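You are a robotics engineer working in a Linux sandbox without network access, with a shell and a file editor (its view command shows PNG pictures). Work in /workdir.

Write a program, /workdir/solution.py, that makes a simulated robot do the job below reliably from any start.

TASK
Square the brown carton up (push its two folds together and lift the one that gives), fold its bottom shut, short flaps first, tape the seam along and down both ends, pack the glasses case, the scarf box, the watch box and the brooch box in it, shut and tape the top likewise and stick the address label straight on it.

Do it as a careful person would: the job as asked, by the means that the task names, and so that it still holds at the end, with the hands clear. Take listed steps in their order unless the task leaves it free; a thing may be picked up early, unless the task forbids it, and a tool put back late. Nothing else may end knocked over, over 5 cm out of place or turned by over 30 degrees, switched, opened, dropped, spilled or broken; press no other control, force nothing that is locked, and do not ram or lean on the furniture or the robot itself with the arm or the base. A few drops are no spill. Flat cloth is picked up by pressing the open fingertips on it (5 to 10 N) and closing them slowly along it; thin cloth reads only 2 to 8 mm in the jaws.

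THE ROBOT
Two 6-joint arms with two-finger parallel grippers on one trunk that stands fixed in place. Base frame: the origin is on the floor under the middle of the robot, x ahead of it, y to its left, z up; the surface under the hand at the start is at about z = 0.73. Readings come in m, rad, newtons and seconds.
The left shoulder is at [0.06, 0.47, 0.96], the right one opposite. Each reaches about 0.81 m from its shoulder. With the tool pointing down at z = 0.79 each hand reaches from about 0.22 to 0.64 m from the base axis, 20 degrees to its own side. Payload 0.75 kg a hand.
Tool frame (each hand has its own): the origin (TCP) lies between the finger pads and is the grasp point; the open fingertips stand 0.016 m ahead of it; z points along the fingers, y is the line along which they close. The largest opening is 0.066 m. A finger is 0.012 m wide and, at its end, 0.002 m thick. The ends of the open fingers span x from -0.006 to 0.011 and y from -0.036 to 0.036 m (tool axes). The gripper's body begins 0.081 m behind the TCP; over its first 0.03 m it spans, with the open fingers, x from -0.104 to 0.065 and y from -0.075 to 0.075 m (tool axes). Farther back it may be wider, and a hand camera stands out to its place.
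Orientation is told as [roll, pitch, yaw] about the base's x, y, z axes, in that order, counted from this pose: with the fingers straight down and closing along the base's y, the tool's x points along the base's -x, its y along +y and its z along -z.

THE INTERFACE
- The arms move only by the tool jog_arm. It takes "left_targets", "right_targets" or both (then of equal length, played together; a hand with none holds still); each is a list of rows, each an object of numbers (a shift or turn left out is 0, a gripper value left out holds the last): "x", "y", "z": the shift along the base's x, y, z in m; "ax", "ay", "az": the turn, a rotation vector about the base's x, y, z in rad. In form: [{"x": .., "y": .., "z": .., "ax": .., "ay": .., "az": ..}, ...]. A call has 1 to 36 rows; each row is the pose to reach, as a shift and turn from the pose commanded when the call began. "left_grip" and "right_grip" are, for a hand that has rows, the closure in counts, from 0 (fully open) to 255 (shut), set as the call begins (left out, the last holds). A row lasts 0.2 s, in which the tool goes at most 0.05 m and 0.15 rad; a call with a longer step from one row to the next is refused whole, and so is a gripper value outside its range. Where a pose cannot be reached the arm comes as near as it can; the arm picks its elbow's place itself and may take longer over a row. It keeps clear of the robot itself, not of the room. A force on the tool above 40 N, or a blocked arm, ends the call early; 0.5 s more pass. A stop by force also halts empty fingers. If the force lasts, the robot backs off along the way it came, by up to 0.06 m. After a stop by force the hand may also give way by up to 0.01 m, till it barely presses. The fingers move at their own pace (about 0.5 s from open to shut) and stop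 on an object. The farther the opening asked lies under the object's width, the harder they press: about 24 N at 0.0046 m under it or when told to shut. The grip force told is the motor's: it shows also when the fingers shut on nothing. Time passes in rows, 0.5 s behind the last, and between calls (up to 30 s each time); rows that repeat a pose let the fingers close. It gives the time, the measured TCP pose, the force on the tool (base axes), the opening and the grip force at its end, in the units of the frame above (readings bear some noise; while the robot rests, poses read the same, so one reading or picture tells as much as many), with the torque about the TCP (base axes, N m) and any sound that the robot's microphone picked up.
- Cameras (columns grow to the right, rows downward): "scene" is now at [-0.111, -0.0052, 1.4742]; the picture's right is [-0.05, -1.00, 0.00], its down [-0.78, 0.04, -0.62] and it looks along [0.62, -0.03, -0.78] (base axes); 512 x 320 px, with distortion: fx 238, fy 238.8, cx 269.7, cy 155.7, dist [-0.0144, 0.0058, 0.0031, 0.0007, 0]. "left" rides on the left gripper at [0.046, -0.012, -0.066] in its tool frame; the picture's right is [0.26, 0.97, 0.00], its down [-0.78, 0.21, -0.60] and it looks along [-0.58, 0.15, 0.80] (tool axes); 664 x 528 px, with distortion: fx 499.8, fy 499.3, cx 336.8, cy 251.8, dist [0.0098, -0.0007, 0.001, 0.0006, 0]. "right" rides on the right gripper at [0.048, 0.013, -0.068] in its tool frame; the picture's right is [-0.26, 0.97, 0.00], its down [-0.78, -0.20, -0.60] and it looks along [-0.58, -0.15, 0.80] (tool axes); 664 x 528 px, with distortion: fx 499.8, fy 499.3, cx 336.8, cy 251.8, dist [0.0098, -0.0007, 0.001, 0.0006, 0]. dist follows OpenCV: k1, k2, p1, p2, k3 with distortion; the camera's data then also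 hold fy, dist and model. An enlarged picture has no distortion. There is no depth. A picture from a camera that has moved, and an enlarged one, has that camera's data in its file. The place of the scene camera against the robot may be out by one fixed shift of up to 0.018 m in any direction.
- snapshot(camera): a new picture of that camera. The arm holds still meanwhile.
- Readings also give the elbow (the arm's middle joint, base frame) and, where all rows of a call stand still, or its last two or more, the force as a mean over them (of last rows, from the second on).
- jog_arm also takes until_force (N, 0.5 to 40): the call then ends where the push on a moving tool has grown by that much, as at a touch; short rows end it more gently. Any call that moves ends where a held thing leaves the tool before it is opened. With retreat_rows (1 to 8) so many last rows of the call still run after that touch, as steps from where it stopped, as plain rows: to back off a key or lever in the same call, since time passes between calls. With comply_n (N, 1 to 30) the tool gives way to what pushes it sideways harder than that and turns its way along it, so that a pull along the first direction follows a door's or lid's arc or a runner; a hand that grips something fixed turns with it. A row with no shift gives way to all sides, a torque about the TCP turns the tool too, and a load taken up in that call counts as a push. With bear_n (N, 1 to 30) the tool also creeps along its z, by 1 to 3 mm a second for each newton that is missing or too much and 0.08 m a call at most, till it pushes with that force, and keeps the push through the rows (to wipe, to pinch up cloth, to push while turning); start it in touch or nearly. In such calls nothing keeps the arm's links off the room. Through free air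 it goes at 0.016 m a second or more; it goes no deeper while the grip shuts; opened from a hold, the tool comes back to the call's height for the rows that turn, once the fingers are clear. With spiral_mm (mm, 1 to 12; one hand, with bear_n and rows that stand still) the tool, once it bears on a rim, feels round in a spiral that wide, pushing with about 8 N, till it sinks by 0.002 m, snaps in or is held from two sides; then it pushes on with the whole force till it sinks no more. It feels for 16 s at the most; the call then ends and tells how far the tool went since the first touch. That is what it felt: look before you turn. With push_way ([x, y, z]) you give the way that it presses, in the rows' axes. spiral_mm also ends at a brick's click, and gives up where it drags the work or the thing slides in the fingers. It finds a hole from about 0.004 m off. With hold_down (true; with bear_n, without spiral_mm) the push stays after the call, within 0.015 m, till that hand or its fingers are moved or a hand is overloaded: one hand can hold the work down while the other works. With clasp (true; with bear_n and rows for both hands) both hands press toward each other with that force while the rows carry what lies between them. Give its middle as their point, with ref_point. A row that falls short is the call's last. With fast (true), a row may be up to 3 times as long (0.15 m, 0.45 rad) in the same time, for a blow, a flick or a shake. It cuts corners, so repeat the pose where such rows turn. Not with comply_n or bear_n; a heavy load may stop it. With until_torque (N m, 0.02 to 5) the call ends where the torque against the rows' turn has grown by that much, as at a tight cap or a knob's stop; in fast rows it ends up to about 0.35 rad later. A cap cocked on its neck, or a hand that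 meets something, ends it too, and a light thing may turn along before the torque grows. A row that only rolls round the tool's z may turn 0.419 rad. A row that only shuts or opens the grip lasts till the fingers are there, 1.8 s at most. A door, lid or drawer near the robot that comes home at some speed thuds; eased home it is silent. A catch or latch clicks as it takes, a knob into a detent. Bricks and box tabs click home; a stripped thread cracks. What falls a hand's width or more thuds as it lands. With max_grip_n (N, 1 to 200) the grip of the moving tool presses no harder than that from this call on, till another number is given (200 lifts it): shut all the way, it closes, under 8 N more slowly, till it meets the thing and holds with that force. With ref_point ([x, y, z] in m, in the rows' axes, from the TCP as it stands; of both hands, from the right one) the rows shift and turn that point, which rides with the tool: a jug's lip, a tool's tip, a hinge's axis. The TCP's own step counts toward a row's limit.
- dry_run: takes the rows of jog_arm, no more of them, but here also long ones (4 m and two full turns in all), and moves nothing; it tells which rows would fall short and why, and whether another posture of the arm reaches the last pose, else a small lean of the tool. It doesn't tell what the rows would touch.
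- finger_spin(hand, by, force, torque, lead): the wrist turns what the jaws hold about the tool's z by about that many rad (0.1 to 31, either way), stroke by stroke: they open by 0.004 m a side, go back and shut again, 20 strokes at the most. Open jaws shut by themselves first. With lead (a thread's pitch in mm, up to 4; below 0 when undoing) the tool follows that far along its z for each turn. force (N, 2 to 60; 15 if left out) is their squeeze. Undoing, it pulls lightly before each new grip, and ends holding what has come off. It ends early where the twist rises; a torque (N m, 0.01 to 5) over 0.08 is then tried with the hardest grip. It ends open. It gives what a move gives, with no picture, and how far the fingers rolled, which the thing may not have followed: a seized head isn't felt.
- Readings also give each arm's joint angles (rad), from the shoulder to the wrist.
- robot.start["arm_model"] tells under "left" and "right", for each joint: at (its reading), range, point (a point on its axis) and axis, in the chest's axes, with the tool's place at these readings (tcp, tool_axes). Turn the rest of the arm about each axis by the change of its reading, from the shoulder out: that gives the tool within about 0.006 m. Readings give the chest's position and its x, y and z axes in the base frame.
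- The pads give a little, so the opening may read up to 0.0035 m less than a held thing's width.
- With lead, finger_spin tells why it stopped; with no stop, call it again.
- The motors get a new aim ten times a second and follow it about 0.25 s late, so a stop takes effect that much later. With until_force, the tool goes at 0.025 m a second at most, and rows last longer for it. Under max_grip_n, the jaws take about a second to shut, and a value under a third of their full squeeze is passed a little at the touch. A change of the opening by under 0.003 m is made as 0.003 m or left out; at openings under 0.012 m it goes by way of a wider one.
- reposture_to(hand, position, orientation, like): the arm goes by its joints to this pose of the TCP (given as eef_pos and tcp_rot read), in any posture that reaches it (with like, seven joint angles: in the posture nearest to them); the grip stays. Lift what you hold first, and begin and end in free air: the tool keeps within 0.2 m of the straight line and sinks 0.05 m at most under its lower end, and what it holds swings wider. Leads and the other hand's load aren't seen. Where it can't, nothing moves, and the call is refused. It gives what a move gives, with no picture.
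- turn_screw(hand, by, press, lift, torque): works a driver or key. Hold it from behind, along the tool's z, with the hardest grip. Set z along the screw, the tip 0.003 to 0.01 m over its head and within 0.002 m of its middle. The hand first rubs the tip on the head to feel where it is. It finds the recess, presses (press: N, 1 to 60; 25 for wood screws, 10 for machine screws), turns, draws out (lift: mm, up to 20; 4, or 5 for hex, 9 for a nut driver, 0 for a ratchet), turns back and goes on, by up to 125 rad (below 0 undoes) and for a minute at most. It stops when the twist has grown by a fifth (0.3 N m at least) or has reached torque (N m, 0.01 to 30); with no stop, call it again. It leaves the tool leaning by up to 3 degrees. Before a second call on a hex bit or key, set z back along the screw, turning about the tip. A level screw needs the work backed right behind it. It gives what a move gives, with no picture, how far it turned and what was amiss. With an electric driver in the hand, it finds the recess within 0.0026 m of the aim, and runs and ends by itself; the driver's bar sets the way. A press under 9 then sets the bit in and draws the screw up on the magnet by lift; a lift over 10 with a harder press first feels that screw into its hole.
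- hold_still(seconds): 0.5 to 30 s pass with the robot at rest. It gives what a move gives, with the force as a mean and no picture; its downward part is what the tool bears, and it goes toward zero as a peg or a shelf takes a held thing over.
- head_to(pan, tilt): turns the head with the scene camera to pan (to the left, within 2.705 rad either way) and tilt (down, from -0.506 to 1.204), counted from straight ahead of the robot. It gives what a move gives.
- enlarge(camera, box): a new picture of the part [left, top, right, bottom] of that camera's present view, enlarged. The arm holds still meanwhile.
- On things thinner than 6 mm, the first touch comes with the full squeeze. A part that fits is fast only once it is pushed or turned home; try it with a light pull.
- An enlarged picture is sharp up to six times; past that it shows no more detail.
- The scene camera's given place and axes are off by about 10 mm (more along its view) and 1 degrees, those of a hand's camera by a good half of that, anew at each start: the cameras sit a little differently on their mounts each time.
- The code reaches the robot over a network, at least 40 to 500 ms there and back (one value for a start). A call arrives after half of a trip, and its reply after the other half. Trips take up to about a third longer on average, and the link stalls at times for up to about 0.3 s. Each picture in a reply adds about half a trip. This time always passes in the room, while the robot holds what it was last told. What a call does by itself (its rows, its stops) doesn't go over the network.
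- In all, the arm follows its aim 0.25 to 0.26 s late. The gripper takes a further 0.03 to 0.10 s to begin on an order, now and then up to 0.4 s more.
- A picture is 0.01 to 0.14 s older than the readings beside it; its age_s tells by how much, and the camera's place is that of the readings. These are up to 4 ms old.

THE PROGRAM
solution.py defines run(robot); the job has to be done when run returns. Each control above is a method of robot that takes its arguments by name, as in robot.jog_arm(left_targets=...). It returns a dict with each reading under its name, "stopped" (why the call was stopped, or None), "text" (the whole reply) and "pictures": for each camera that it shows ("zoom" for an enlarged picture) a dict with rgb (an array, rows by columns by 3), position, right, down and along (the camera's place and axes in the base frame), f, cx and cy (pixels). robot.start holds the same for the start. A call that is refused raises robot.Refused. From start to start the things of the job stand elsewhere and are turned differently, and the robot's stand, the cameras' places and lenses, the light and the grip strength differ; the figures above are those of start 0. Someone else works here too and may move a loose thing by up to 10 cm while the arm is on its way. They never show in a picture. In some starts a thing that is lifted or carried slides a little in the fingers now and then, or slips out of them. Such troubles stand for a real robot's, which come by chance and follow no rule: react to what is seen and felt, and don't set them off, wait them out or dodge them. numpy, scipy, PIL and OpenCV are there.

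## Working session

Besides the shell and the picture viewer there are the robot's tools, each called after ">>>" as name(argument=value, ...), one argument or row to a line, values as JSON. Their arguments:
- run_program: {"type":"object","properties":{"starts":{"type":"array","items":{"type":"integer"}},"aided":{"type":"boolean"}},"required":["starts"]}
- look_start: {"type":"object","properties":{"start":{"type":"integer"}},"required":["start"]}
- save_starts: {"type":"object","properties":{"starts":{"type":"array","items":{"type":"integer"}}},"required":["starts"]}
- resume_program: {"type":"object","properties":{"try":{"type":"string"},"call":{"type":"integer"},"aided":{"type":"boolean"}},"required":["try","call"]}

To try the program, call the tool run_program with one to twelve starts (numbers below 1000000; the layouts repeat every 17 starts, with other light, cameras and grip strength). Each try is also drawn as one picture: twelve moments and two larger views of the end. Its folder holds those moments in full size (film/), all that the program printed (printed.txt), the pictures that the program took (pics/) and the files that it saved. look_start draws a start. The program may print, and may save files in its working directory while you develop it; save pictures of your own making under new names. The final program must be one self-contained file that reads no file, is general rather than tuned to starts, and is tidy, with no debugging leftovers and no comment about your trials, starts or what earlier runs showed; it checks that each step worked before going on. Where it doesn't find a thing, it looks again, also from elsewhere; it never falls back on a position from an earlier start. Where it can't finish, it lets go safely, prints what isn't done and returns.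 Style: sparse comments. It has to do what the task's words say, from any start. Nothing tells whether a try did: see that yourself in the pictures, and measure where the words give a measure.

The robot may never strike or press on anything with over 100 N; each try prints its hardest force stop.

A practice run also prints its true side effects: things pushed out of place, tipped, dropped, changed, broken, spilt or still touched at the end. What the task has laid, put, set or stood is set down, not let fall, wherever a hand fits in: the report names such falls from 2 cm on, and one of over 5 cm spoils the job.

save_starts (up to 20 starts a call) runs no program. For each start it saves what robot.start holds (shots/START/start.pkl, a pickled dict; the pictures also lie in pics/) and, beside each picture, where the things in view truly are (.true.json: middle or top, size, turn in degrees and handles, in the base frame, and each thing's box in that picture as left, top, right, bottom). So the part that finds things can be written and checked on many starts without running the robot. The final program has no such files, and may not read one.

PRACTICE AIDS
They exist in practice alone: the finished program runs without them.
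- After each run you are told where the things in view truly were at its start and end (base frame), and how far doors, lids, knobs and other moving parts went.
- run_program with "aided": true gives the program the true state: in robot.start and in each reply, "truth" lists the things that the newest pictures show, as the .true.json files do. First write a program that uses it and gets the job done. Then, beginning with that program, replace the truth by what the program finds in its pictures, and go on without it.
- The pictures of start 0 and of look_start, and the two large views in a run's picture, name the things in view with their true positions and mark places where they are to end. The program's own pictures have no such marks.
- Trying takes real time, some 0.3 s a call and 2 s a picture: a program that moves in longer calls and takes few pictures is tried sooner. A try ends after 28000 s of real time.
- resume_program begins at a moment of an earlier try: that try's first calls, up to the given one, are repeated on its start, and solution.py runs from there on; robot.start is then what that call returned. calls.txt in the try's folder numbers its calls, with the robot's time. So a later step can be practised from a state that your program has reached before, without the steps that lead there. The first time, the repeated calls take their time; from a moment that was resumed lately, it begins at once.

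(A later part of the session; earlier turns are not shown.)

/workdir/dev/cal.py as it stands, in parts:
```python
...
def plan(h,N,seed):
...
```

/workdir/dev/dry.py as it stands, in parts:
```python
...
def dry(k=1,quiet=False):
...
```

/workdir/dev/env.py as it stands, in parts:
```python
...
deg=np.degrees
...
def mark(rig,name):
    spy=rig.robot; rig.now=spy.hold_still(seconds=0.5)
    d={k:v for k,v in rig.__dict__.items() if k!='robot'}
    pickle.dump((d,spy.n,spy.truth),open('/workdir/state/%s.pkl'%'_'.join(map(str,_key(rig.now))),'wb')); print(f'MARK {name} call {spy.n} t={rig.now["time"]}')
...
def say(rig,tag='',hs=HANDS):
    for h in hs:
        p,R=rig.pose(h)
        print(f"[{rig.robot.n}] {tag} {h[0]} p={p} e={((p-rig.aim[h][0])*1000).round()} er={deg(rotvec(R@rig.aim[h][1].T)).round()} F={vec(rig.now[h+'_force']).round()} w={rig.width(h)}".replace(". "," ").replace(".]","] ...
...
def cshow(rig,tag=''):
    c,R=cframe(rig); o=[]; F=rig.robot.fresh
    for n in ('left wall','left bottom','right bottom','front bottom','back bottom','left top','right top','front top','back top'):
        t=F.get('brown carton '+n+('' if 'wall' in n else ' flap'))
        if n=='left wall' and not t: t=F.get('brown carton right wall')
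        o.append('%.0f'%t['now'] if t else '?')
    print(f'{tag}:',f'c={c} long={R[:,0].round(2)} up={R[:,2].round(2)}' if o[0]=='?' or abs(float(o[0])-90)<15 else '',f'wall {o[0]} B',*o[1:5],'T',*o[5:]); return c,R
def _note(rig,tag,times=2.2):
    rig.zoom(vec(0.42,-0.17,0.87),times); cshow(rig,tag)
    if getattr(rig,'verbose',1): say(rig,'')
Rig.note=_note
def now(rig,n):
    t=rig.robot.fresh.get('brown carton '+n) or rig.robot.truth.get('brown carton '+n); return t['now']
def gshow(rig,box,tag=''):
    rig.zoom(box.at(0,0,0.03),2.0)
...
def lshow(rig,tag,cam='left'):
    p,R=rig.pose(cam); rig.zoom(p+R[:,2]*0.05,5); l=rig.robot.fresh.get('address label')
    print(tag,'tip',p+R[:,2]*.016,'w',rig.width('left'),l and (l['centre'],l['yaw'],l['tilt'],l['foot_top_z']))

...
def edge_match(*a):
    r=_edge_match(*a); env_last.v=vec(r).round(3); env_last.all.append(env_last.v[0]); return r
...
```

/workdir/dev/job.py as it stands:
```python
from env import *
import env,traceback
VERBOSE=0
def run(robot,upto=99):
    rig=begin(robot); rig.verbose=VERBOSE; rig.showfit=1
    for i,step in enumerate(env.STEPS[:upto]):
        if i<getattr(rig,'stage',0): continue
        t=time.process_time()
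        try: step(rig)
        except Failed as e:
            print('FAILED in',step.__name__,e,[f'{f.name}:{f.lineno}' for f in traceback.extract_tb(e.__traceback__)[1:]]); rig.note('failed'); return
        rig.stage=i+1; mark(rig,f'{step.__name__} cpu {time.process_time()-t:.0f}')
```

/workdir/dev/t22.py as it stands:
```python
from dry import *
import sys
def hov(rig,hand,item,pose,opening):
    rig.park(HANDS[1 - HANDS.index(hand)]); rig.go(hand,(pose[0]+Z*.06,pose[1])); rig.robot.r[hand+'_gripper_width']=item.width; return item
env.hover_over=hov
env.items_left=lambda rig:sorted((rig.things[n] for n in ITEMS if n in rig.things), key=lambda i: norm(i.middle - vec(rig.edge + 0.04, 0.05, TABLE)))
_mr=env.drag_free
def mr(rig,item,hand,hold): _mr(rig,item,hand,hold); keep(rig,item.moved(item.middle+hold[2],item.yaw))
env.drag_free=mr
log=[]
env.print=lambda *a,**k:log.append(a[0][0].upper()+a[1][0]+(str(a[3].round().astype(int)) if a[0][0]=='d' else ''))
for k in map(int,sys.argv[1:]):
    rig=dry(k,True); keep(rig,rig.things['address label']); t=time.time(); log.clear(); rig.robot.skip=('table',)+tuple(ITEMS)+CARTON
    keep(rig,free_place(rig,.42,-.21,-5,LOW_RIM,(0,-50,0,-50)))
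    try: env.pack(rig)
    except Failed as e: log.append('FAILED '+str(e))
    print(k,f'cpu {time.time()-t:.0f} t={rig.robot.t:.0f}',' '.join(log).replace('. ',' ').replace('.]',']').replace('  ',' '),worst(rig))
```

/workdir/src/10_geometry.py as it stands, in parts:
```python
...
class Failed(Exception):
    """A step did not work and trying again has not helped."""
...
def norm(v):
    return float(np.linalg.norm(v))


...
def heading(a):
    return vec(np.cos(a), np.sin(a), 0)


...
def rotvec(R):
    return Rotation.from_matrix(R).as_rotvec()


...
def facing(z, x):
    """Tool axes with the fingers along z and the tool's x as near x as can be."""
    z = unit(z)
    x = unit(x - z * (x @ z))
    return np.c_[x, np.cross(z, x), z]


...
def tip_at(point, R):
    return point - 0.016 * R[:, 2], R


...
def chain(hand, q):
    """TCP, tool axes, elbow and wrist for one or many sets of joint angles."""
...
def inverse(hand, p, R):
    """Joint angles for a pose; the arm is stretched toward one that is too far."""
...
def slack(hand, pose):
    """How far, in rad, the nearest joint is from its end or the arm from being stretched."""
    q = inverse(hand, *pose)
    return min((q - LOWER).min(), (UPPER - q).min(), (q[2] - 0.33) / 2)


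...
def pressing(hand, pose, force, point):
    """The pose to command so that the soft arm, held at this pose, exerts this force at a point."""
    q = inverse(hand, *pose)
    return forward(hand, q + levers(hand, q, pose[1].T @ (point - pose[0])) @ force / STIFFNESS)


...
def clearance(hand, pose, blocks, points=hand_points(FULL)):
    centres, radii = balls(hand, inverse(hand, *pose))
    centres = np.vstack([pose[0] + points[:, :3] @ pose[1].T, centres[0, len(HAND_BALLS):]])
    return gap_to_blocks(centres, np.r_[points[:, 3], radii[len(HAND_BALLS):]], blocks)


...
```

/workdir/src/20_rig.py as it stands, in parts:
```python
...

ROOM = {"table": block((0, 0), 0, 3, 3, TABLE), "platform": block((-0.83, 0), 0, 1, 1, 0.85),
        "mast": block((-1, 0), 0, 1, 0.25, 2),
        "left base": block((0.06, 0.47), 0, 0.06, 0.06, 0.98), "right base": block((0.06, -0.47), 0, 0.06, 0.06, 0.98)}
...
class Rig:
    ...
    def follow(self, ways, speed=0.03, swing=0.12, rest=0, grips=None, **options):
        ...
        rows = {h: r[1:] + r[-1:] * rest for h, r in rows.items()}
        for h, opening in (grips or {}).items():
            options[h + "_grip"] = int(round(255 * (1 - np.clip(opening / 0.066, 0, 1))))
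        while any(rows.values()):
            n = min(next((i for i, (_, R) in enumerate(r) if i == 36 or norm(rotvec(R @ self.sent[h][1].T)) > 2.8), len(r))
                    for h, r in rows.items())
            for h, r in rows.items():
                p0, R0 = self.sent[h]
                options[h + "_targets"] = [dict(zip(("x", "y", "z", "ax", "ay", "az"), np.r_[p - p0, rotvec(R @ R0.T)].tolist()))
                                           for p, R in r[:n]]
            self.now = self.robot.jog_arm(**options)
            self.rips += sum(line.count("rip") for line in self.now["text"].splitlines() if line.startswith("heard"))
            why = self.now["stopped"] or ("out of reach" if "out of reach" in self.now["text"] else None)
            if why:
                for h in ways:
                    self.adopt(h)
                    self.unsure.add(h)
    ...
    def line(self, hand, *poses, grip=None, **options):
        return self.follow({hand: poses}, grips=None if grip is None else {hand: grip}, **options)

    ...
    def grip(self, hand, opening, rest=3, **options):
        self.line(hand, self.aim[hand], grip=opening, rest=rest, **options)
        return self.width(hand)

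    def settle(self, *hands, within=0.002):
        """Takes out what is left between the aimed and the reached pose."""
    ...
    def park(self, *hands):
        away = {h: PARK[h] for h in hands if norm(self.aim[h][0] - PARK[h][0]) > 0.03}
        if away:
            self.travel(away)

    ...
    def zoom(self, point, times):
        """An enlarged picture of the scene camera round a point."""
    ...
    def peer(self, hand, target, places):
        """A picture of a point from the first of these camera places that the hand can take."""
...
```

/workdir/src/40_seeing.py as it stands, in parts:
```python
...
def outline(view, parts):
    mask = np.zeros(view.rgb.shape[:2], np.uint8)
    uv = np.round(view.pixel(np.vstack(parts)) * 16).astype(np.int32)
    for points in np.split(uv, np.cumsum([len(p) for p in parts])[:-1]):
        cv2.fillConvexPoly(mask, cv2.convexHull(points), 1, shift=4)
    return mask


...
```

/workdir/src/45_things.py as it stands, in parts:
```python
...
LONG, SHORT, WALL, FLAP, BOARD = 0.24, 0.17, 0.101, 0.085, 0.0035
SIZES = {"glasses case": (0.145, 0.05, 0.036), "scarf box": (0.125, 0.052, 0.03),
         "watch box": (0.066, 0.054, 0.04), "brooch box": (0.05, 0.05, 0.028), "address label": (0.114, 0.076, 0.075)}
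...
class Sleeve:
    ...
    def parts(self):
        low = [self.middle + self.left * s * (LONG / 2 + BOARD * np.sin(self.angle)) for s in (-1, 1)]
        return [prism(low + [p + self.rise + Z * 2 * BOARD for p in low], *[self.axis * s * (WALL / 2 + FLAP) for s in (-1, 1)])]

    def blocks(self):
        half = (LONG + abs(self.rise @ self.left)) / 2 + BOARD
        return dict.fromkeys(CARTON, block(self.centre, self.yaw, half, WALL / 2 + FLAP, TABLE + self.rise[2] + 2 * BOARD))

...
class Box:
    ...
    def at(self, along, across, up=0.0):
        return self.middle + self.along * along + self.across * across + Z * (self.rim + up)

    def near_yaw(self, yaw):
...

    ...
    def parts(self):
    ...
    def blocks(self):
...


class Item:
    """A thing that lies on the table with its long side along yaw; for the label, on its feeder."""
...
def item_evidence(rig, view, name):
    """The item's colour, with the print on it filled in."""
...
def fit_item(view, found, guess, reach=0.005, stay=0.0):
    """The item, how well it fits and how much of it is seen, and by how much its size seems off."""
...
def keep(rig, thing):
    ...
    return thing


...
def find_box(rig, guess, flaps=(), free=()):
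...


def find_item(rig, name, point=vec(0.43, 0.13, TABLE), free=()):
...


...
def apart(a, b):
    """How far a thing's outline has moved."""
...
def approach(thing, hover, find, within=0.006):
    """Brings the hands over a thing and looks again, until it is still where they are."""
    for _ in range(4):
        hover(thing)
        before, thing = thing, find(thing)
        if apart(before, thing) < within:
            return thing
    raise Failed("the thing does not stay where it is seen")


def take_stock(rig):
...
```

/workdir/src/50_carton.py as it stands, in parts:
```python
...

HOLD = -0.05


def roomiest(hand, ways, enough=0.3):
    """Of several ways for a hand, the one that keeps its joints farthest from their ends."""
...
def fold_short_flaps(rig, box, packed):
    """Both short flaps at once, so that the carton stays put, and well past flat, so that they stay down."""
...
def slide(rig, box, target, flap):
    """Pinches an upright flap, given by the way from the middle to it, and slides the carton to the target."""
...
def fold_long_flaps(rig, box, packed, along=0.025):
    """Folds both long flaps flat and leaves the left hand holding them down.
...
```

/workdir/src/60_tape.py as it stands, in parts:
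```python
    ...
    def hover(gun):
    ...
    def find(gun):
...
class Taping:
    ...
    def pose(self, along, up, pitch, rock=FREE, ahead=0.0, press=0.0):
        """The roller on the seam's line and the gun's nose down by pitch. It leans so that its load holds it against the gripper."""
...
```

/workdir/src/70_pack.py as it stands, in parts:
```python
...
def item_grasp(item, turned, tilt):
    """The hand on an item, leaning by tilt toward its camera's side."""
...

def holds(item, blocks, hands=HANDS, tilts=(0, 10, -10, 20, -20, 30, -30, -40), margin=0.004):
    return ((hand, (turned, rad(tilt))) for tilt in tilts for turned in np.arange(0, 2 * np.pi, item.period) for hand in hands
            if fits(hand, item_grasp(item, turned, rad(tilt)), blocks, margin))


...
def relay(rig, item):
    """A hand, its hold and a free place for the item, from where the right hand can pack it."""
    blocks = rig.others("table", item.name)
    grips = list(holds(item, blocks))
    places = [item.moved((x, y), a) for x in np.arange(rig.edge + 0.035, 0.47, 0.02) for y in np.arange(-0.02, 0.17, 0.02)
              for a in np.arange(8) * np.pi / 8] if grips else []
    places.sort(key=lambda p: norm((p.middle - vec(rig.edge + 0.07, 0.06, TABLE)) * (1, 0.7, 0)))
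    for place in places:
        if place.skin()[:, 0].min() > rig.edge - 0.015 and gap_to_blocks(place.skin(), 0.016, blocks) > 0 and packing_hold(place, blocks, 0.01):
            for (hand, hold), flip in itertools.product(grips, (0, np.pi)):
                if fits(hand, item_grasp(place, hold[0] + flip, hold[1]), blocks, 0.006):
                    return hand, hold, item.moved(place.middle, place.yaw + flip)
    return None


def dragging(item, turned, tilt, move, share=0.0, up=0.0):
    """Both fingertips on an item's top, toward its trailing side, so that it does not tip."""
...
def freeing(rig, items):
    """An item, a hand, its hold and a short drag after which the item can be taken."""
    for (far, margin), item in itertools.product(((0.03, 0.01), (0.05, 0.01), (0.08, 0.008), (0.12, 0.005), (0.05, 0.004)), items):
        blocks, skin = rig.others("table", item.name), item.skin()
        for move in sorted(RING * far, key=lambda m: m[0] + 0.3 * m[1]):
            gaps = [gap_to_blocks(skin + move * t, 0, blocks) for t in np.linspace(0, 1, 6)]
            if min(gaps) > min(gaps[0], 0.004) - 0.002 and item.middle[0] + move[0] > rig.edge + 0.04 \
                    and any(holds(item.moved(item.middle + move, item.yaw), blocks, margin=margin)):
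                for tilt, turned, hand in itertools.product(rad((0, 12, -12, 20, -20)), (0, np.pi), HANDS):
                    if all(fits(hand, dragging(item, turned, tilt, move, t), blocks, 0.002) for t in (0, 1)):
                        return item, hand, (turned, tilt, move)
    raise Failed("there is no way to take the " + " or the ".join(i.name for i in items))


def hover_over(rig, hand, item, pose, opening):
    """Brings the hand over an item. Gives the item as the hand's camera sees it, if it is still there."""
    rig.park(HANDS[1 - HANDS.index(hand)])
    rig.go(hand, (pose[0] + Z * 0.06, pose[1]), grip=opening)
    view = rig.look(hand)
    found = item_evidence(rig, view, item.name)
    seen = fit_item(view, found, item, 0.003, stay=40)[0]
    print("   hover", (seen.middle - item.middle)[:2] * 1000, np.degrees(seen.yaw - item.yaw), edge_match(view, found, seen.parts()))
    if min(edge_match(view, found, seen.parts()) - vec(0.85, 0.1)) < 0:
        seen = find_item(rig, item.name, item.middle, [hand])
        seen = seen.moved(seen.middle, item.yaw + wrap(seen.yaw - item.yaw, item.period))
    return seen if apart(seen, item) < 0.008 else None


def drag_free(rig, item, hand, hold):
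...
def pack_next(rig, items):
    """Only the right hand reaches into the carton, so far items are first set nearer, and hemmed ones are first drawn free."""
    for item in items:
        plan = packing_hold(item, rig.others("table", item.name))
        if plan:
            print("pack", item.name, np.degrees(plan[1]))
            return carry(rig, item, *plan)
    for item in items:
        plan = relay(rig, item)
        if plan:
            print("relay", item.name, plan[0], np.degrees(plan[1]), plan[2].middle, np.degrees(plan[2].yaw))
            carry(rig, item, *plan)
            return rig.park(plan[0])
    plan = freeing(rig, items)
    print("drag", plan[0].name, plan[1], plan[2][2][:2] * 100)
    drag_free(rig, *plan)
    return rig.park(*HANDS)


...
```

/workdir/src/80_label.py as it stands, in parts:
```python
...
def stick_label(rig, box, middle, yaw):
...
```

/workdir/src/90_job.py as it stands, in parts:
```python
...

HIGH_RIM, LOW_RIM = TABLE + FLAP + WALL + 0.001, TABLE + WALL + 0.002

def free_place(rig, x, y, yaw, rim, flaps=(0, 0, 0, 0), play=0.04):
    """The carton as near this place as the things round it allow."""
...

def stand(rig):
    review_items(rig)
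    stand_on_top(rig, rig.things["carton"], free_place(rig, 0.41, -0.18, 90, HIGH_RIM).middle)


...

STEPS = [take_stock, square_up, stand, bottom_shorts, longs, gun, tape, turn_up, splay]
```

```bash
cd /workdir && python - <<'E'
p='/workdir/src/70_pack.py'; s=open(p).read()
s=s.replace('''    raise Failed("there is no way to take the " + " or the ".join(i.name for i in items))


def hover_over''','''    return None


def hover_over''')
s=s.replace('rad((0, 12, -12, 20, -20))','rad((0, 10, -10, 15, -15, 20, -20))')
s=s.replace('''    print("drag", plan[0].name, plan[1], plan[2][2][:2] * 100)
    drag_free(rig, *plan)
    return rig.park(*HANDS)
''','''    if plan:
        print("drag", plan[0].name, plan[1], plan[2][2][:2] * 100)
        drag_free(rig, *plan)
        return rig.park(*HANDS)
    box, aside = rig.things["carton"], free_place(rig, 0.4, -0.3, 0, LOW_RIM)
    if apart(box, aside) < 0.03:
        raise Failed("there is no way to take the " + " or the ".join(i.name for i in items))
    print("slide", "aside")
    return slide(rig, box, aside, (-1, 0))
''')
open(p,'w').write(s)
p='/workdir/src/90_job.py'; s=open(p).read()
a=s.index('HIGH_RIM, LOW'); b=s.index('def stand(rig)')
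part=s[a:b]; s=s[:a]+'\n'+s[b:]
s=s.replace('''STEPS = [take_stock, square_up, stand, bottom_shorts, longs, gun, tape, turn_up, splay]''','''def swing(rig):
    rig.park("left")
    slide(rig, rig.things["carton"].near_yaw(0), free_place(rig, 0.4, -0.17, -22, LOW_RIM, play=0.015), (-1, 0))


def top_shorts(rig):
    keep(rig, fold_short_flaps(rig, rig.things["carton"], True))


def top_longs(rig):
    fold_long_flaps(rig, rig.things["carton"], True)


def label(rig):
    stick_label(rig)


STEPS = [take_stock, square_up, stand, bottom_shorts, longs, gun, tape, turn_up, splay, pack, swing, top_shorts, top_longs, gun, tape, label]''')
open(p,'w').write(s)
p='/workdir/src/50_carton.py'; s=open(p).read()
s=s.replace('HOLD = -0.05\n\n\n','HOLD = -0.05\n'+part)
open(p,'w').write(s)
E
cd dev; python t22.py 0 12 | cut -c1-220; cat > step.py <<'E'
import job
def run(robot):
    job.VERBOSE=0; job.run(robot,13)
E
python - <<'E'
p='/workdir/dev/env.py'; s=open(p).read()
s=s.replace('''    if getattr(rig,'verbose',1): say(rig,'')''','''    if getattr(rig,'verbose',1): say(rig,'')
    if tag in('touch','lifted','in','out','dragged'):
        h=[h for h in HANDS if norm(rig.aim[h][0]-PARK[h][0])>.05]; say(rig,'',h)
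        near=[t for n,t in rig.robot.fresh.items() if n in ITEMS and h and norm(vec(t['centre'])-rig.pose(h[0])[0])<.1]
        if tag in('lifted','in'): print('     ',*[f"{t['name'][:5]} {t['centre']} {t['yaw']} tilt {t['tilt']}" for t in near])''')
open(p,'w').write(s)
E
```

```text
0 cpu 1 t=197 Rg Pg Rw Pw Rb Pb Sa FAILED there is no way to take the scarf box L 0.36@touch | R 0.11@touch | gap 292 | room -6 l:address label@lifted
12 cpu 1 t=300 Rb Pb Rg Pg Rw Pw Ds[-3 1] Rs Ps L 0.06@dragged | R 0.13@touch | gap 292 | room 11 l:clutter 6@lifted
```

```bash
cd /workdir/dev; cat > t23.py <<'E'
from dry import *
for k in (0,):
    rig=dry(k,True); b=keep(rig,free_place(rig,.4,-.3,0,LOW_RIM,(0,-50,0,-50))); print(b.middle,rig.things['tape gun'].middle,rig.edge)
    for n in ('glasses case','watch box','brooch box'): del rig.blocks[n]
    i=rig.things['scarf box']; l=rig.things['address label']; print(k,i.middle,deg(i.yaw),'label',l.middle,deg(l.yaw))
    for tilt in (0,20,-20,30,-30,40,-40):
        for turned in (0,np.pi):
            o=[]
            for pose in (dragging(i,turned,rad(tilt),-X*.03),item_grasp(i,turned,rad(tilt))):
                c=min((clearance('right',pose,[b]),n) for n,b in rig.blocks.items() if n not in('table','scarf box'))
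                o.append(f"slack {min(slack('right',(pose[0]+Z*u,pose[1])) for u in (0,.07)):.2f} clear {c[0]*1000:.0f} {c[1]}")
            print('  ',tilt,round(turned),*o,sep=' | ')
E
python t23.py
```

```text
[ 0.4 -0.3  0. ] [ 0.466 -0.528  0.759] 0.23199999999999998
0 [ 0.535 -0.025  0.73 ] 74.3411978264132 label [0.568 0.176 0.73 ] -14.65260289955875
   | 0 | 0 | slack -0.13 clear 4 carton | slack -0.16 clear -5 carton
   | 0 | 3 | slack -0.13 clear 4 carton | slack -0.16 clear -5 carton
   | 20 | 0 | slack -0.15 clear -1 carton | slack 0.03 clear -18 flaps
   | 20 | 3 | slack -0.15 clear -2 carton | slack -0.18 clear -11 carton
   | -20 | 0 | slack -0.15 clear -2 carton | slack -0.18 clear -11 carton
   | -20 | 3 | slack -0.15 clear -1 carton | slack 0.03 clear 21 flaps
   | 30 | 0 | slack -0.17 clear -5 carton | slack 0.15 clear -29 flaps
   | 30 | 3 | slack -0.17 clear -11 carton | slack -0.20 clear -18 carton
   | -30 | 0 | slack -0.17 clear -11 carton | slack -0.20 clear -18 carton
   | -30 | 3 | slack -0.17 clear -5 carton | slack 0.15 clear -1 flaps
   | 40 | 0 | slack -0.04 clear 27 carton | slack 0.20 clear -36 flaps
   | 40 | 3 | slack -0.20 clear -26 clutter 7 | slack -0.22 clear -26 carton
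   | -40 | 0 | slack -0.20 clear -26 clutter 7 | slack -0.22 clear -26 carton
   | -40 | 3 | slack -0.04 clear 27 carton | slack 0.20 clear -27 flaps
```

```bash
cd /workdir && sed -i 's/tilts=(0, 10, -10, 20, -20, 30, -30, -40)/tilts=sorted(range(-40, 35, 5), key=abs)/; s/free_place(rig, 0.4, -0.3, 0, LOW_RIM)/free_place(rig, 0.39, -0.32, 0, LOW_RIM)/' src/70_pack.py && cd dev && python t22.py $(seq 0 15) | cut -c1-150
```

```text
0 cpu 1 t=263 Rg Pg Rw Pw Rb Pb Sa Rs Ps L 0.36@touch | R 0.10@touch | gap 292 | room -6 l:address label@lifted
1 cpu 1 t=304 Rb Pb Rg Pg Rw Pw Ds[-3 -1] Rs Ps L 0.23@dragged | R 0.07@touch | gap 291 | room 7 l:address label@dragged
2 cpu 1 t=310 Rw Pw Rg Pg Rb Pb Ds[-8 -2] Rs Ps L 0.09@dragged | R 0.06@touch | gap 291 | room 5 l:address label@dragged
3 cpu 1 t=307 Rw Pw Rg Pg Rb Pb Ds[-3 -1] Rs Ps L 0.14@touch | R 0.11@touch | gap 291 | room 14 l:address label@touch
4 cpu 1 t=285 Rw Pw Rg Pg Rb Pb Rs Ps L 0.43@touch | R 0.06@touch | gap 291 | room -2 l:clutter 8@lifted
5 cpu 1 t=313 Rw Pw Rg Pg Rb Pb Ds[-3 -1] Rs Ps L 0.12@touch | R 0.09@touch | gap 291 | room 16 l:address label@touch
6 cpu 1 t=311 Rw Pw Rg Pg Rb Pb Ds[-5 -1] Rs Ps L 0.10@dragged | R 0.08@touch | gap 291 | room 14 l:address label@dragged
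7 cpu 1 t=286 Rg Pg Rw Pw Rb Pb Ds[-3 -1] Rs Ps L 0.35@touch | R 0.11@touch | gap 291 | room 1 l:platform@touch
8 cpu 1 t=304 Rw Pw Rg Pg Rb Pb Ds[-5 0] Rs Ps L 0.15@dragged | R 0.09@touch | gap 291 | room 4 l:address label@dragged
9 cpu 1 t=252 Pw Rb Pb Rg Pg Rs Ps L 0.15@touch | R 0.07@touch | gap 291 | room -8 l:address label@lifted
10 cpu 1 t=297 Rw Pw Rg Pg Rs Ps Rb Pb L 0.22@touch | R 0.07@touch | gap 291 | room -2 l:clutter 7@lifted
11 cpu 1 t=277 Pw Rb Pb Rg Pg Ds[-3 -1] Rs Ps L 0.07@touch | R 0.11@touch | gap 275 | room 7 l:address label@touch
12 cpu 1 t=300 Rb Pb Rg Pg Rw Pw Ds[-3 1] Rs Ps L 0.06@dragged | R 0.13@touch | gap 292 | room 11 l:clutter 6@lifted
13 cpu 1 t=295 Rw Pw Rg Pg Rb Pb Ds[-5 -1] Rs Ps L 0.09@touch | R 0.09@touch | gap 291 | room 23 l:address label@dragged
14 cpu 1 t=287 Rw Pw Rg Pg Rs Ps Rb Pb L 0.10@touch | R 0.07@touch | gap 291 | room 0 l:address label@touch
15 cpu 1 t=277 Pb Rg Pg Rw Pw Ds[-5 -1] Rs Ps L 0.18@touch | R 0.11@touch | gap 291 | room 12 l:address label@dragged
```

```bash
cd /workdir && cat > src/80_label.py <<'E'


# Labelling

LABEL = "address label"
LABEL_ASIDE = 0.04


def label_pinch(label, skew, back=0.0, up=0.0):
    """The left hand with its jaws over and under the near end of a level label, whose cross axis stays level in them."""
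    R = rz(label.yaw) @ ry(rad(28)) @ rz(skew) @ facing(X, Y)
    p, R = tip_at(label.middle - heading(label.yaw) * (label.length / 2 - 0.013 + back) + Z * (label.height + up), R)
    return p - R[:, 0] * 0.0025, R


def label_place(box):
    return Item(LABEL, box.at(0, LABEL_ASIDE), box.yaw, (*SIZES[LABEL][:2], box.rim + BOARD - TABLE))


def peel_label(rig, skew):
    """Takes the label by its overhanging end and lifts it off its feeder."""
    for up in (-0.002, 0, -0.004):
        label = approach(rig.things[LABEL], lambda seen: rig.go("left", label_pinch(seen, skew, 0.05, 0.005), grip=0.03),
                         lambda seen: find_item(rig, LABEL, seen.middle, ["left"]))
        rig.line("left", label_pinch(label, skew, 0.025, up), speed=0.02)
        rig.settle("left", within=0.001)
        rig.line("left", label_pinch(label, skew, 0, up), speed=0.01, rest=1)
        rig.grip("left", 0, rest=5, max_grip_n=200)
        lshow(rig, "shut")
        rig.line("left", label_pinch(label, skew, 0, 0.03), label_pinch(label, skew, 0.01, 0.1), speed=0.01)
        rig.load["left"] = [vec([(0, -0.03, 0.06, 0.05)])]
        lshow(rig, "up")
        rig.go("left", label_pinch(label_place(rig.things["carton"]), skew, -0.028, 0.1), pace=0.6)
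        view = rig.zoom(label.middle, 4)
        if item_evidence(rig, view, LABEL)[outline(view, label.parts()) > 0].mean() < 0:
            return
        rig.load["left"] = ()
    raise Failed("the label does not come off its feeder")


def stick_label(rig):
    def press(along, up, force=0.0):
        point = place.middle + box.along * along + Z * (place.height + up)
        return pressing("right", tip_at(point, facing(-Z, box.along)), -Z * force, point)

    def lay(back, up):
        return label_pinch(place, skew, back, up)

    label, box = find_item(rig, LABEL, rig.things[LABEL].middle, HANDS), find_box(rig, rig.things["carton"], free=HANDS)
    skew = max(rad(np.arange(-25, 6, 5)), key=lambda s: min(slack("left", label_pinch(at, s, *off)) for at in (label, label_place(box))
                                                            for off in ((0, 0), (0.05, 0), (0, 0.1))))
    print("skew", np.degrees(skew))
    peel_label(rig, skew)
    box = find_box(rig, box)
    place = label_place(box)
    rig.line("left", lay(-0.028, 0.075), speed=0.01)
    rig.settle("left", within=0.001)
    mark(rig, "label hangs")
    rig.peer("right", place.middle + Z * (place.height + 0.04), [box.at(a, c, u) for a, c, u in ((0.16, 0.02, 0.17), (0.14, -0.04, 0.17))])
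    lshow(rig, "hangs")
    rig.line("left", lay(-0.026, 0.062), lay(-0.016, 0.045), lay(-0.005, 0.025), lay(0, 0.008), speed=0.005, rest=1)
    rig.go("right", press(0.04, 0.04), grip=0.045)
    rig.settle("right")
    rig.line("right", press(0.04, 0), press(0.04, 0, 6), speed=0.008, rest=3)
    lshow(rig, "pressed")
    rig.line("left", lay(0, 0.012), grip=0.008, rest=3)
    rig.load["left"] = ()
    rig.line("left", lay(0.03, 0.012), speed=0.005, rest=1)
    rig.line("left", lay(0.05, 0.06), speed=0.02)
    rig.park("left")
    for along in (0.02, 0, -0.02, -0.04):
        rig.line("right", press(along + 0.02, 0.008), press(along, 0.008), press(along, 0), press(along, 0, 6), speed=0.01, rest=2)
    rig.line("right", press(-0.04, 0), press(-0.04, 0.06), speed=0.02)
    rig.park("right")
    lshow(rig, "done")
    place = label_place(find_box(rig, box))
    view = rig.zoom(place.middle + Z * place.height, 5)
    seen, (alike, _), _ = fit_item(view, item_evidence(rig, view, LABEL), place)
    print("label", alike, (seen.middle - place.middle) * 1000, np.degrees(seen.yaw - place.yaw))
    if alike < 0.8 or abs(seen.yaw - place.yaw) > rad(5):
        raise Failed("the label does not lie flat and straight on the carton")
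E
python - <<'E'
p='/workdir/src/45_things.py'; s=open(p).read()
s=s.replace('''    for _ in range(4):
        hover(thing)
        before, thing = thing, find(thing)
        if apart(before, thing) < within:
            return thing
''','''    hover(thing)
    for _ in range(4):
        before, thing = thing, find(thing)
        hover(thing)
        if apart(before, thing) < within:
            return thing
''')
open(p,'w').write(s)
E
cat > dev/step.py <<'E'
import job
def run(robot):
    job.VERBOSE=0; job.run(robot,13)
E
```

```text
(no output)
```

>>> resume_program(
  try="086_start1",
  call=244,
  aided=true,
)

```text
start 1: the program ran to its end; ended at 574 s after 29 calls; force stops 0; side effects: none; picture: runs/087_start1/film.png
truly, at the start (base frame, m): brown carton middle [0.437, -0.145, 0.732], turned -90.0 degrees; glasses case middle [0.403, 0.105, 0.748], turned -89.0 degrees; brown carton inside top [0.392, -0.145, 0.818], turned -90.0 degrees; scarf box middle [0.487, 0.105, 0.745], turned -92.0 degrees; watch box middle [0.303, 0.233, 0.75], turned -132.0 degrees; brooch box middle [0.282, 0.145, 0.744], turned -100.0 degrees; address label middle [0.6, 0.115, 0.805], turned -90.0 degrees; brown carton back bottom flap middle [0.343, -0.315, 0.742], turned to 0.0 degrees (shut 90.0, open 0.0); brown carton back wall middle [0.437, -0.315, 0.742], turned to 178.0 degrees (shut 90.0, open 0.0); brown carton front bottom flap middle [0.343, -0.145, 0.732], turned to 0.0 degrees (shut 90.0, open 0.0); brown carton left bottom flap middle [0.347, -0.11, 0.739], turned to 0.0 degrees (shut 90.0, open 0.0); brown carton left wall middle [0.437, -0.11, 0.739], turned to 2.0 degrees (shut 90.0, open 0.0); brown carton back top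 flap middle [0.531, -0.315, 0.742], turned to 0.0 degrees (shut 90.0, open 0.0); brown carton front top flap middle [0.531, -0.145, 0.732], turned to 0.0 degrees (shut 90.0, open 0.0); brown carton left top flap middle [0.527, -0.11, 0.739], turned to 0.0 degrees (shut 90.0, open 0.0); red tape gun middle [0.451, -0.566, 0.759], turned 10.0 degrees
truly, at the end (base frame, m): brown carton middle [0.403, -0.297, 0.782], turned 176.0 degrees; glasses case middle [0.403, 0.105, 0.748], turned -89.0 degrees; scarf box middle [0.487, 0.105, 0.745], turned -92.0 degrees; watch box middle [0.303, 0.233, 0.75], turned -132.0 degrees; brooch box middle [0.321, 0.061, 0.744], turned 91.0 degrees; address label middle [0.6, 0.115, 0.805], turned -90.0 degrees; brown carton back top flap middle [0.423, -0.092, 0.862], turned to -48.0 degrees (shut 90.0, open 0.0); brown carton back wall middle [0.421, -0.124, 0.782], turned to 87.9 degrees (shut 90.0, open 0.0); brown carton back bottom flap middle [0.418, -0.167, 0.732], turned to 90.2 degrees (shut 90.0, open 0.0); brown carton right wall middle [0.29, -0.202, 0.782], turned to 92.1 degrees (shut 90.0, open 0.0); battery pack middle [0.342, 0.49, 0.753], turned -86.0 degrees; brown carton right top flap middle [0.29, -0.203, 0.872], turned to 0.0 degrees (shut 90.0, open 0.0); phone bridge middle [0.517, 0.295, 0.747], turned -90.0 degrees; label feeder middle [0.626, 0.115, 0.767], turned -90.0 degrees; purple turntable middle [0.332, 0.655, 0.739], turned -90.0 degrees; brown carton left bottom flap middle [0.491, -0.213, 0.736], turned to 89.9 degrees (shut 90.0, open 0.0)
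truly, parts that move: brown carton back bottom flap turns from 90 (shut) to 0 (open) degrees: 0 at the start, 0 to 90.3 on the way, 90.2 at the end; brown carton back wall turns from 90 (shut) to 0 (open) degrees: 178 at the start, 87.9 to 178 on the way, 87.9 at the end; brown carton front bottom flap turns from 90 (shut) to 0 (open) degrees: 0 at the start, 0 to 90.2 on the way, 90.1 at the end; brown carton left bottom flap turns from 90 (shut) to 0 (open) degrees: 0 at the start, 0 to 90 on the way, 89.9 at the end; brown carton left wall turns from 90 (shut) to 0 (open) degrees: 2 at the start, 2 to 92.1 on the way, 92.1 at the end; brown carton back top flap turns from 90 (shut) to 0 (open) degrees: 0 at the start, -48 to 0 on the way, -48 at the end; brown carton front top flap turns from 90 (shut) to 0 (open) degrees: 0 at the start, -49.7 to 0 on the way, -49.7 at the end; brown carton left top flap turns from 90 (shut) to 0 (open) degrees: 0 at the start, 0 to 0 on the way, 0 at the end
resumed, mismatch 0.3
relay brooch box left [90.  0.] [0.321 0.06  0.73 ] 180.0
   hover [-2.443 -1.181] -0.24700848146331428 (np.float64(0.9999658326167733), np.float64(0.5708375651117938))
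touch: c=[ 0.412 -0.211  0.782] long=[ 1.   -0.09  0.  ] up=[-0. -0.  1.] wall 92 B ? ? ? 90 T ? ? ? -48
[253] l p=[0.28 0.147 0.753] e=[-1 -0 -1] er=[-0 0 -0] F=[-0 2 1] w=0.066
lifted: c=[ 0.412 -0.211  0.782] long=[ 1.   -0.09  0.  ] up=[-0. -0.  1.] wall 92 B ? ? ? 90 T ? 0 ? -48
[256] l p=[0.279 0.145 0.824] e=[-2 -2 0] er=[-0 0 0] F=[ 0 -0 -3] w=0.049
      brooc [0.281, 0.144, 0.816] -100.0 tilt 0
pack brooch box [270.  20.]
   hover [-1.722  1.765] 0.4803197523270914 (np.float64(0.999968521447406), np.float64(0.6681005485168576))
   [272]>> right hand out of reach, approached as far as the arm can: row 1 (row 1: the arm would meet the robot's body; short by 0.003 m and 0.0 rad)
FAILED in pack out of reach ['pack:241', 'pack_next:216', 'carry:174', 'take:119', 'line:147', 'follow:137']
failed: c=[ 0.413 -0.211  0.782] long=[ 1.   -0.08  0.  ] up=[-0.   -0.01  1.  ] wall 92 B 90 ? ? 90 T ? 0 ? -48
```

```bash
cd /workdir/dev; tail -4 ../runs/087_start1/calls.txt | cut -c1-300; cat > t23.py <<'E'
from dry import *
i=Item('brooch box',(.319,.062),rad(180)); p,R=item_grasp(i,rad(270),rad(20))
for up in (0.03,0.02,.01,0):
    pose=(p+Z*up,R); q=inverse('right',*pose); P,Rr,el,wr=chain('right',q)
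    print(up,q,'elbow',el,'wrist',wr,'clear',{n:round(clearance('right',pose,[b]),3) for n,b in ROOM.items()})
print(R)
E
python t23.py; grep -h "meet the robot" ../runs/*/printed.txt | cut -c1-170 | sort | uniq | head
```

```text
270 571.3 s jog_arm
271 572.5 s jog_arm
272 573.6 s jog_arm
273 574.0 s enlarge
0.03 [1.059 0.849 1.216 0.239 0.784 2.485] elbow [ 0.19  -0.239  1.114] wrist [ 0.319 -0.009  0.971] clear {'table': np.float64(0.037), 'platform': np.float64(0.073), 'mast': np.float64(0.15), 'left base': np.float64(0.365), 'right base': np.float64(0.188)}
0.02 [1.059 0.867 1.216 0.244 0.766 2.478] elbow [ 0.191 -0.237  1.109] wrist [ 0.319 -0.009  0.961] clear {'table': np.float64(0.027), 'platform': np.float64(0.073), 'mast': np.float64(0.151), 'left base': np.float64(0.365), 'right base': np.float64(0.187)}
0.01 [1.059 0.886 1.216 0.249 0.747 2.471] elbow [ 0.192 -0.235  1.104] wrist [ 0.319 -0.009  0.951] clear {'table': np.float64(0.017), 'platform': np.float64(0.073), 'mast': np.float64(0.152), 'left base': np.float64(0.365), 'right base': np.float64(0.186)}
0 [1.059 0.906 1.214 0.254 0.73  2.465] elbow [ 0.194 -0.232  1.098] wrist [ 0.319 -0.009  0.941] clear {'table': np.float64(0.007), 'platform': np.float64(0.073), 'mast': np.float64(0.154), 'left base': np.float64(0.365), 'right base': np.float64(0.186)}
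[[ 0.     1.     0.   ]
 [ 0.94  -0.     0.342]
 [ 0.342  0.    -0.94 ]]
   >> left hand out of reach, approached as far as the arm can: row 15 (row 15: the arm would meet the robot's body; short by 0.008 m and 0.0 rad) | right hand out of rea
   [179]>> right hand out of reach, approached as far as the arm can: row 4 (row 4: the arm would meet the robot's body; short by 0.016 m and 0.035 rad)
   [272]>> right hand out of reach, approached as far as the arm can: row 1 (row 1: the arm would meet the robot's body; short by 0.003 m and 0.0 rad)
   [381]>> left hand out of reach, approached as far as the arm can: row 18 (row 18: the arm would meet the robot's body; short by 0.01 m and 0.017 rad)
```

```bash
cd /workdir/dev; sed -n 119p ../src/70_pack.py; cat > step.py <<'E'
from env import *
def run(robot):
    rig=Rig(robot); rig.park(*HANDS)
    def probe(hand,poses):
        p0,R0=rig.sent[hand]
        rows=[dict(zip(("x","y","z","ax","ay","az"),np.r_[p-p0,rotvec(R@R0.T)].tolist())) for p,R in poses]
        r=robot.dry_run(**{hand+'_targets':rows}); return r['text']
    first=True
    for y,z,turned,tilt in ((.062,.775,270,20),(.062,.755,270,20),(.062,.755,270,0),(.062,.755,180,20),(.062,.755,180,0),(.062,.755,0,0),(-.1,.755,270,0),(-.1,.755,180,0),(-.1,.755,0,0),(-.25,.755,270,0)):
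        R=rz(rad(180+turned+180))@DOWN@ry(rad(tilt))
        xs=np.arange(.37,.20,-.01)
        t=probe('right',[(vec(.37,y,.95),R)]+[(vec(x,y,z),R) for x in xs])
        print(y,z,turned,tilt,t[:700 if first else 260].replace('\n',' | ')); first=False
E
```

```text
    rig.line(hand, (p, R), speed=0.01, rest=1)
```

>>> run_program(
  starts=[1],
  aided=true,
)

```text
start 1: the program ran to its end; ended at 9 s after 13 calls; force stops 0; side effects: none; picture: runs/088_start1/film.png
truly, at the start (base frame, m): brown carton middle [0.437, -0.145, 0.732], turned -90.0 degrees; glasses case middle [0.403, 0.105, 0.748], turned -89.0 degrees; brown carton inside top [0.392, -0.145, 0.818], turned -90.0 degrees; scarf box middle [0.487, 0.105, 0.745], turned -92.0 degrees; watch box middle [0.303, 0.233, 0.75], turned -132.0 degrees; brooch box middle [0.282, 0.145, 0.744], turned -100.0 degrees; address label middle [0.6, 0.115, 0.805], turned -90.0 degrees; brown carton back bottom flap middle [0.343, -0.315, 0.742], turned to 0.0 degrees (shut 90.0, open 0.0); brown carton back wall middle [0.437, -0.315, 0.742], turned to 178.0 degrees (shut 90.0, open 0.0); brown carton front bottom flap middle [0.343, -0.145, 0.732], turned to 0.0 degrees (shut 90.0, open 0.0); brown carton left bottom flap middle [0.347, -0.11, 0.739], turned to 0.0 degrees (shut 90.0, open 0.0); brown carton left wall middle [0.437, -0.11, 0.739], turned to 2.0 degrees (shut 90.0, open 0.0); brown carton back top flap middle [0.531, -0.315, 0.742], turned to 0.0 degrees (shut 90.0, open 0.0); brown carton front top flap middle [0.531, -0.145, 0.732], turned to 0.0 degrees (shut 90.0, open 0.0); brown carton left top flap middle [0.527, -0.11, 0.739], turned to 0.0 degrees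 (shut 90.0, open 0.0); red tape gun middle [0.451, -0.566, 0.759], turned 10.0 degrees
truly, at the end (base frame, m): brown carton middle [0.437, -0.145, 0.732], turned -90.0 degrees; glasses case middle [0.403, 0.105, 0.748], turned -89.0 degrees; brown carton inside top [0.392, -0.145, 0.818], turned -90.0 degrees; scarf box middle [0.487, 0.105, 0.745], turned -92.0 degrees; watch box middle [0.303, 0.233, 0.75], turned -132.0 degrees; brooch box middle [0.282, 0.145, 0.744], turned -100.0 degrees; address label middle [0.6, 0.115, 0.805], turned -90.0 degrees; battery pack middle [0.342, 0.49, 0.753], turned -86.0 degrees; red tape gun middle [0.451, -0.566, 0.759], turned 10.0 degrees; purple turntable middle [0.332, 0.655, 0.739], turned -90.0 degrees; side rail middle [0.517, 0.512, 0.747], turned -90.0 degrees; side rail middle [0.517, 0.462, 0.747], turned -90.0 degrees; light bar middle [0.517, 0.411, 0.752], turned 0.0 degrees; bar rest middle [0.517, 0.4, 0.736], turned -90.0 degrees; light bar middle [0.517, 0.359, 0.752], turned 0.0 degrees; orange t-shirt middle [0.54, -0.809, 0.76], its own corners (two of the hem, then the upper outer ends) [[0.554, -0.843, 0.737], [0.557, -0.816, 0.731], [0.625, -0.751, 0.731], [0.439, -0.837, 0.731]], the middle of its top edge [0.522, -0.765, 0.732], 21% lying open
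truly, parts that move: brown carton back bottom flap turns from 90 (shut) to 0 (open) degrees: 0 at the start, 0 to 0 on the way, 0 at the end; brown carton back wall turns from 90 (shut) to 0 (open) degrees: 178 at the start, 178 to 178 on the way, 178 at the end; brown carton front bottom flap turns from 90 (shut) to 0 (open) degrees: 0 at the start, 0 to 0 on the way, 0 at the end; brown carton left bottom flap turns from 90 (shut) to 0 (open) degrees: 0 at the start, 0 to 0 on the way, 0 at the end; brown carton left wall turns from 90 (shut) to 0 (open) degrees: 2 at the start, 2 to 2 on the way, 2 at the end; brown carton back top flap turns from 90 (shut) to 0 (open) degrees: 0 at the start, 0 to 0 on the way, 0 at the end; brown carton front top flap turns from 90 (shut) to 0 (open) degrees: 0 at the start, 0 to 0 on the way, 0 at the end; brown carton left top flap turns from 90 (shut) to 0 (open) degrees: 0 at the start, 0 to 0 on the way, 0 at the end
0.062 0.775 270 20 right hand would fall short: row 16, 17, 18 (row 16: the arm would meet the robot's body; short by 0.008 m and 0.0 rad; no clear posture reaches the last pose from here)
0.062 0.755 270 20 right hand would fall short: row 14, 15, 16, 17, 18 (row 14: the arm would meet the robot's body; short by 0.004 m and 0.0 rad; no clear posture reaches the last pose from here)
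0.062 0.755 270 0 right hand would fall short: row 1, 2, 3, 4, 14, 15, 16, 17, 18 (row 1: the arm is stretched; short by 0.051 m and 0.105 rad; no clear posture reaches the last pose from here)
0.062 0.755 180 20 right hand would fall short: row 1, 7, 8, 9, 10, 11, 12, 13, 14, 15, 16, 17, 18 (row 1: the arm is stretched; short by 0.007 m and 0.017 rad; no clear posture reaches the last pose from here; it does with the tool turned by [0.0, 0.524, 0.0] rad about the base
0.062 0.755 180 0 right hand would fall short: row 1, 2, 3, 4 (row 1: the arm is stretched; short by 0.046 m and 0.209 rad; another posture of the arm reaches the last pose)
0.062 0.755 0 0 right hand would fall short: row 1, 2, 3, 4, 16, 17, 18 (row 1: the arm is stretched; short by 0.049 m and 0.0 rad; no clear posture reaches the last pose from here; it does with the tool turned by [0.367, 0.367, 0.0] rad about the base axes)
-0.1 0.755 270 0 right hand would fall short: row 14, 15, 16, 17, 18 (row 14: the arm would meet the robot's body; short by 0.004 m and 0.0 rad; no clear posture reaches the last pose from here)
-0.1 0.755 180 0 every row is in reach
-0.1 0.755 0 0 right hand would fall short: row 16, 17, 18 (row 16: the arm would meet the robot's body; short by 0.011 m and 0.0 rad; no clear posture reaches the last pose from here; it does with the tool turned by [0.0, 0.262, 0.0] rad about the base axes)
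-0.25 0.755 270 0 right hand would fall short: row 14, 15, 16, 17, 18 (row 14: the arm would meet the robot's body; short by 0.004 m and 0.0 rad; no clear posture reaches the last pose from here)
```

```bash
cd /workdir; sed -i 's/"platform": block((-0.83, 0), 0, 1, 1, 0.85)/"platform": block((-0.81, 0), 0, 1, 1, 0.85)/' src/20_rig.py; cat > dev/step.py <<'E'
import job
def run(robot):
    job.VERBOSE=0; job.run(robot,13)
E
python - <<'E'
p='/workdir/dev/job.py'; s=open(p).read()
s=s.replace("rig.showfit=1","rig.showfit=1; rig.blocks.update(ROOM)\n    for n,t in list(rig.things.items()):\n        if n in SIZES and not hasattr(t,'size'): keep(rig,Item(n,t.middle,t.yaw))")
open(p,'w').write(s)
p='/workdir/src/70_pack.py'; s=open(p).read()
s=s.replace('print("   hover", (seen.middle - item.middle)[:2] * 1000, np.degrees(seen.yaw - item.yaw), edge_match(view, found, seen.parts()))','print("   hover", ((seen.middle - item.middle)[:2] * 1000).round(1), np.degrees(seen.yaw - item.yaw).round(1), vec(edge_match(view, found, seen.parts())).round(2))')
open(p,'w').write(s)
p='/workdir/dev/env.py'; s=open(p).read()
s=s.replace("    rig.zoom(vec(0.42,-0.17,0.87),times); cshow(rig,tag)\n","    rig.zoom(vec(0.42,-0.17,0.87),times)\n    if tag in('touch','lifted','in','dragged'): print(tag,end=' ')\n    else: cshow(rig,tag)\n")
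open(p,'w').write(s)
E
cd dev;  python t22.py $(seq 0 15) | cut -c1-70
```

```text
0 cpu 1 t=270 Rg Pg Rw Pw Rb Pb Sa Rs Ps L 0.36@touch | R 0.10@touch |
1 cpu 1 t=312 Rb Pb Rg Pg Rw Pw Ds[-3 -1] Rs Ps L 0.23@dragged | R 0.0
2 cpu 1 t=315 Rw Pw Rg Pg Rb Pb Ds[-8 -2] Rs Ps L 0.09@dragged | R 0.0
3 cpu 1 t=311 Rw Pw Rg Pg Rb Pb Ds[-3 -1] Rs Ps L 0.14@touch | R 0.11@
4 cpu 1 t=288 Rw Pw Rg Pg Rb Pb Rs Ps L 0.43@touch | R 0.06@touch | ga
5 cpu 1 t=318 Rw Pw Rg Pg Rb Pb Ds[-3 -1] Rs Ps L 0.12@touch | R 0.09@
6 cpu 1 t=316 Rw Pw Rg Pg Rb Pb Ds[-5 -1] Rs Ps L 0.10@dragged | R 0.0
7 cpu 1 t=285 Rg Pg Rw Pw Rb Pb Ds[-3 -1] Rs Ps L 0.35@touch | R 0.11@
8 cpu 1 t=309 Rw Pw Rg Pg Rb Pb Ds[-5 0] Rs Ps L 0.15@dragged | R 0.09
9 cpu 1 t=283 Rw Pw Rb Pb Rg Pg Rs Ps L 0.15@touch | R 0.07@touch | ga
10 cpu 1 t=301 Rw Pw Rg Pg Rs Ps Rb Pb L 0.22@touch | R 0.07@touch | g
11 cpu 1 t=282 Pw Rb Pb Rg Pg Ds[-3 -1] Rs Ps L 0.07@touch | R 0.11@to
12 cpu 1 t=303 Rb Pb Rg Pg Rw Pw Ds[-3 1] Rs Ps L 0.06@dragged | R 0.1
13 cpu 1 t=300 Rw Pw Rg Pg Rb Pb Ds[-5 -1] Rs Ps L 0.09@touch | R 0.09
14 cpu 1 t=291 Rw Pw Rg Pg Rs Ps Rb Pb L 0.10@touch | R 0.07@touch | g
15 cpu 1 t=282 Pb Rg Pg Rw Pw Ds[-5 -1] Rs Ps L 0.18@touch | R 0.11@to
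```

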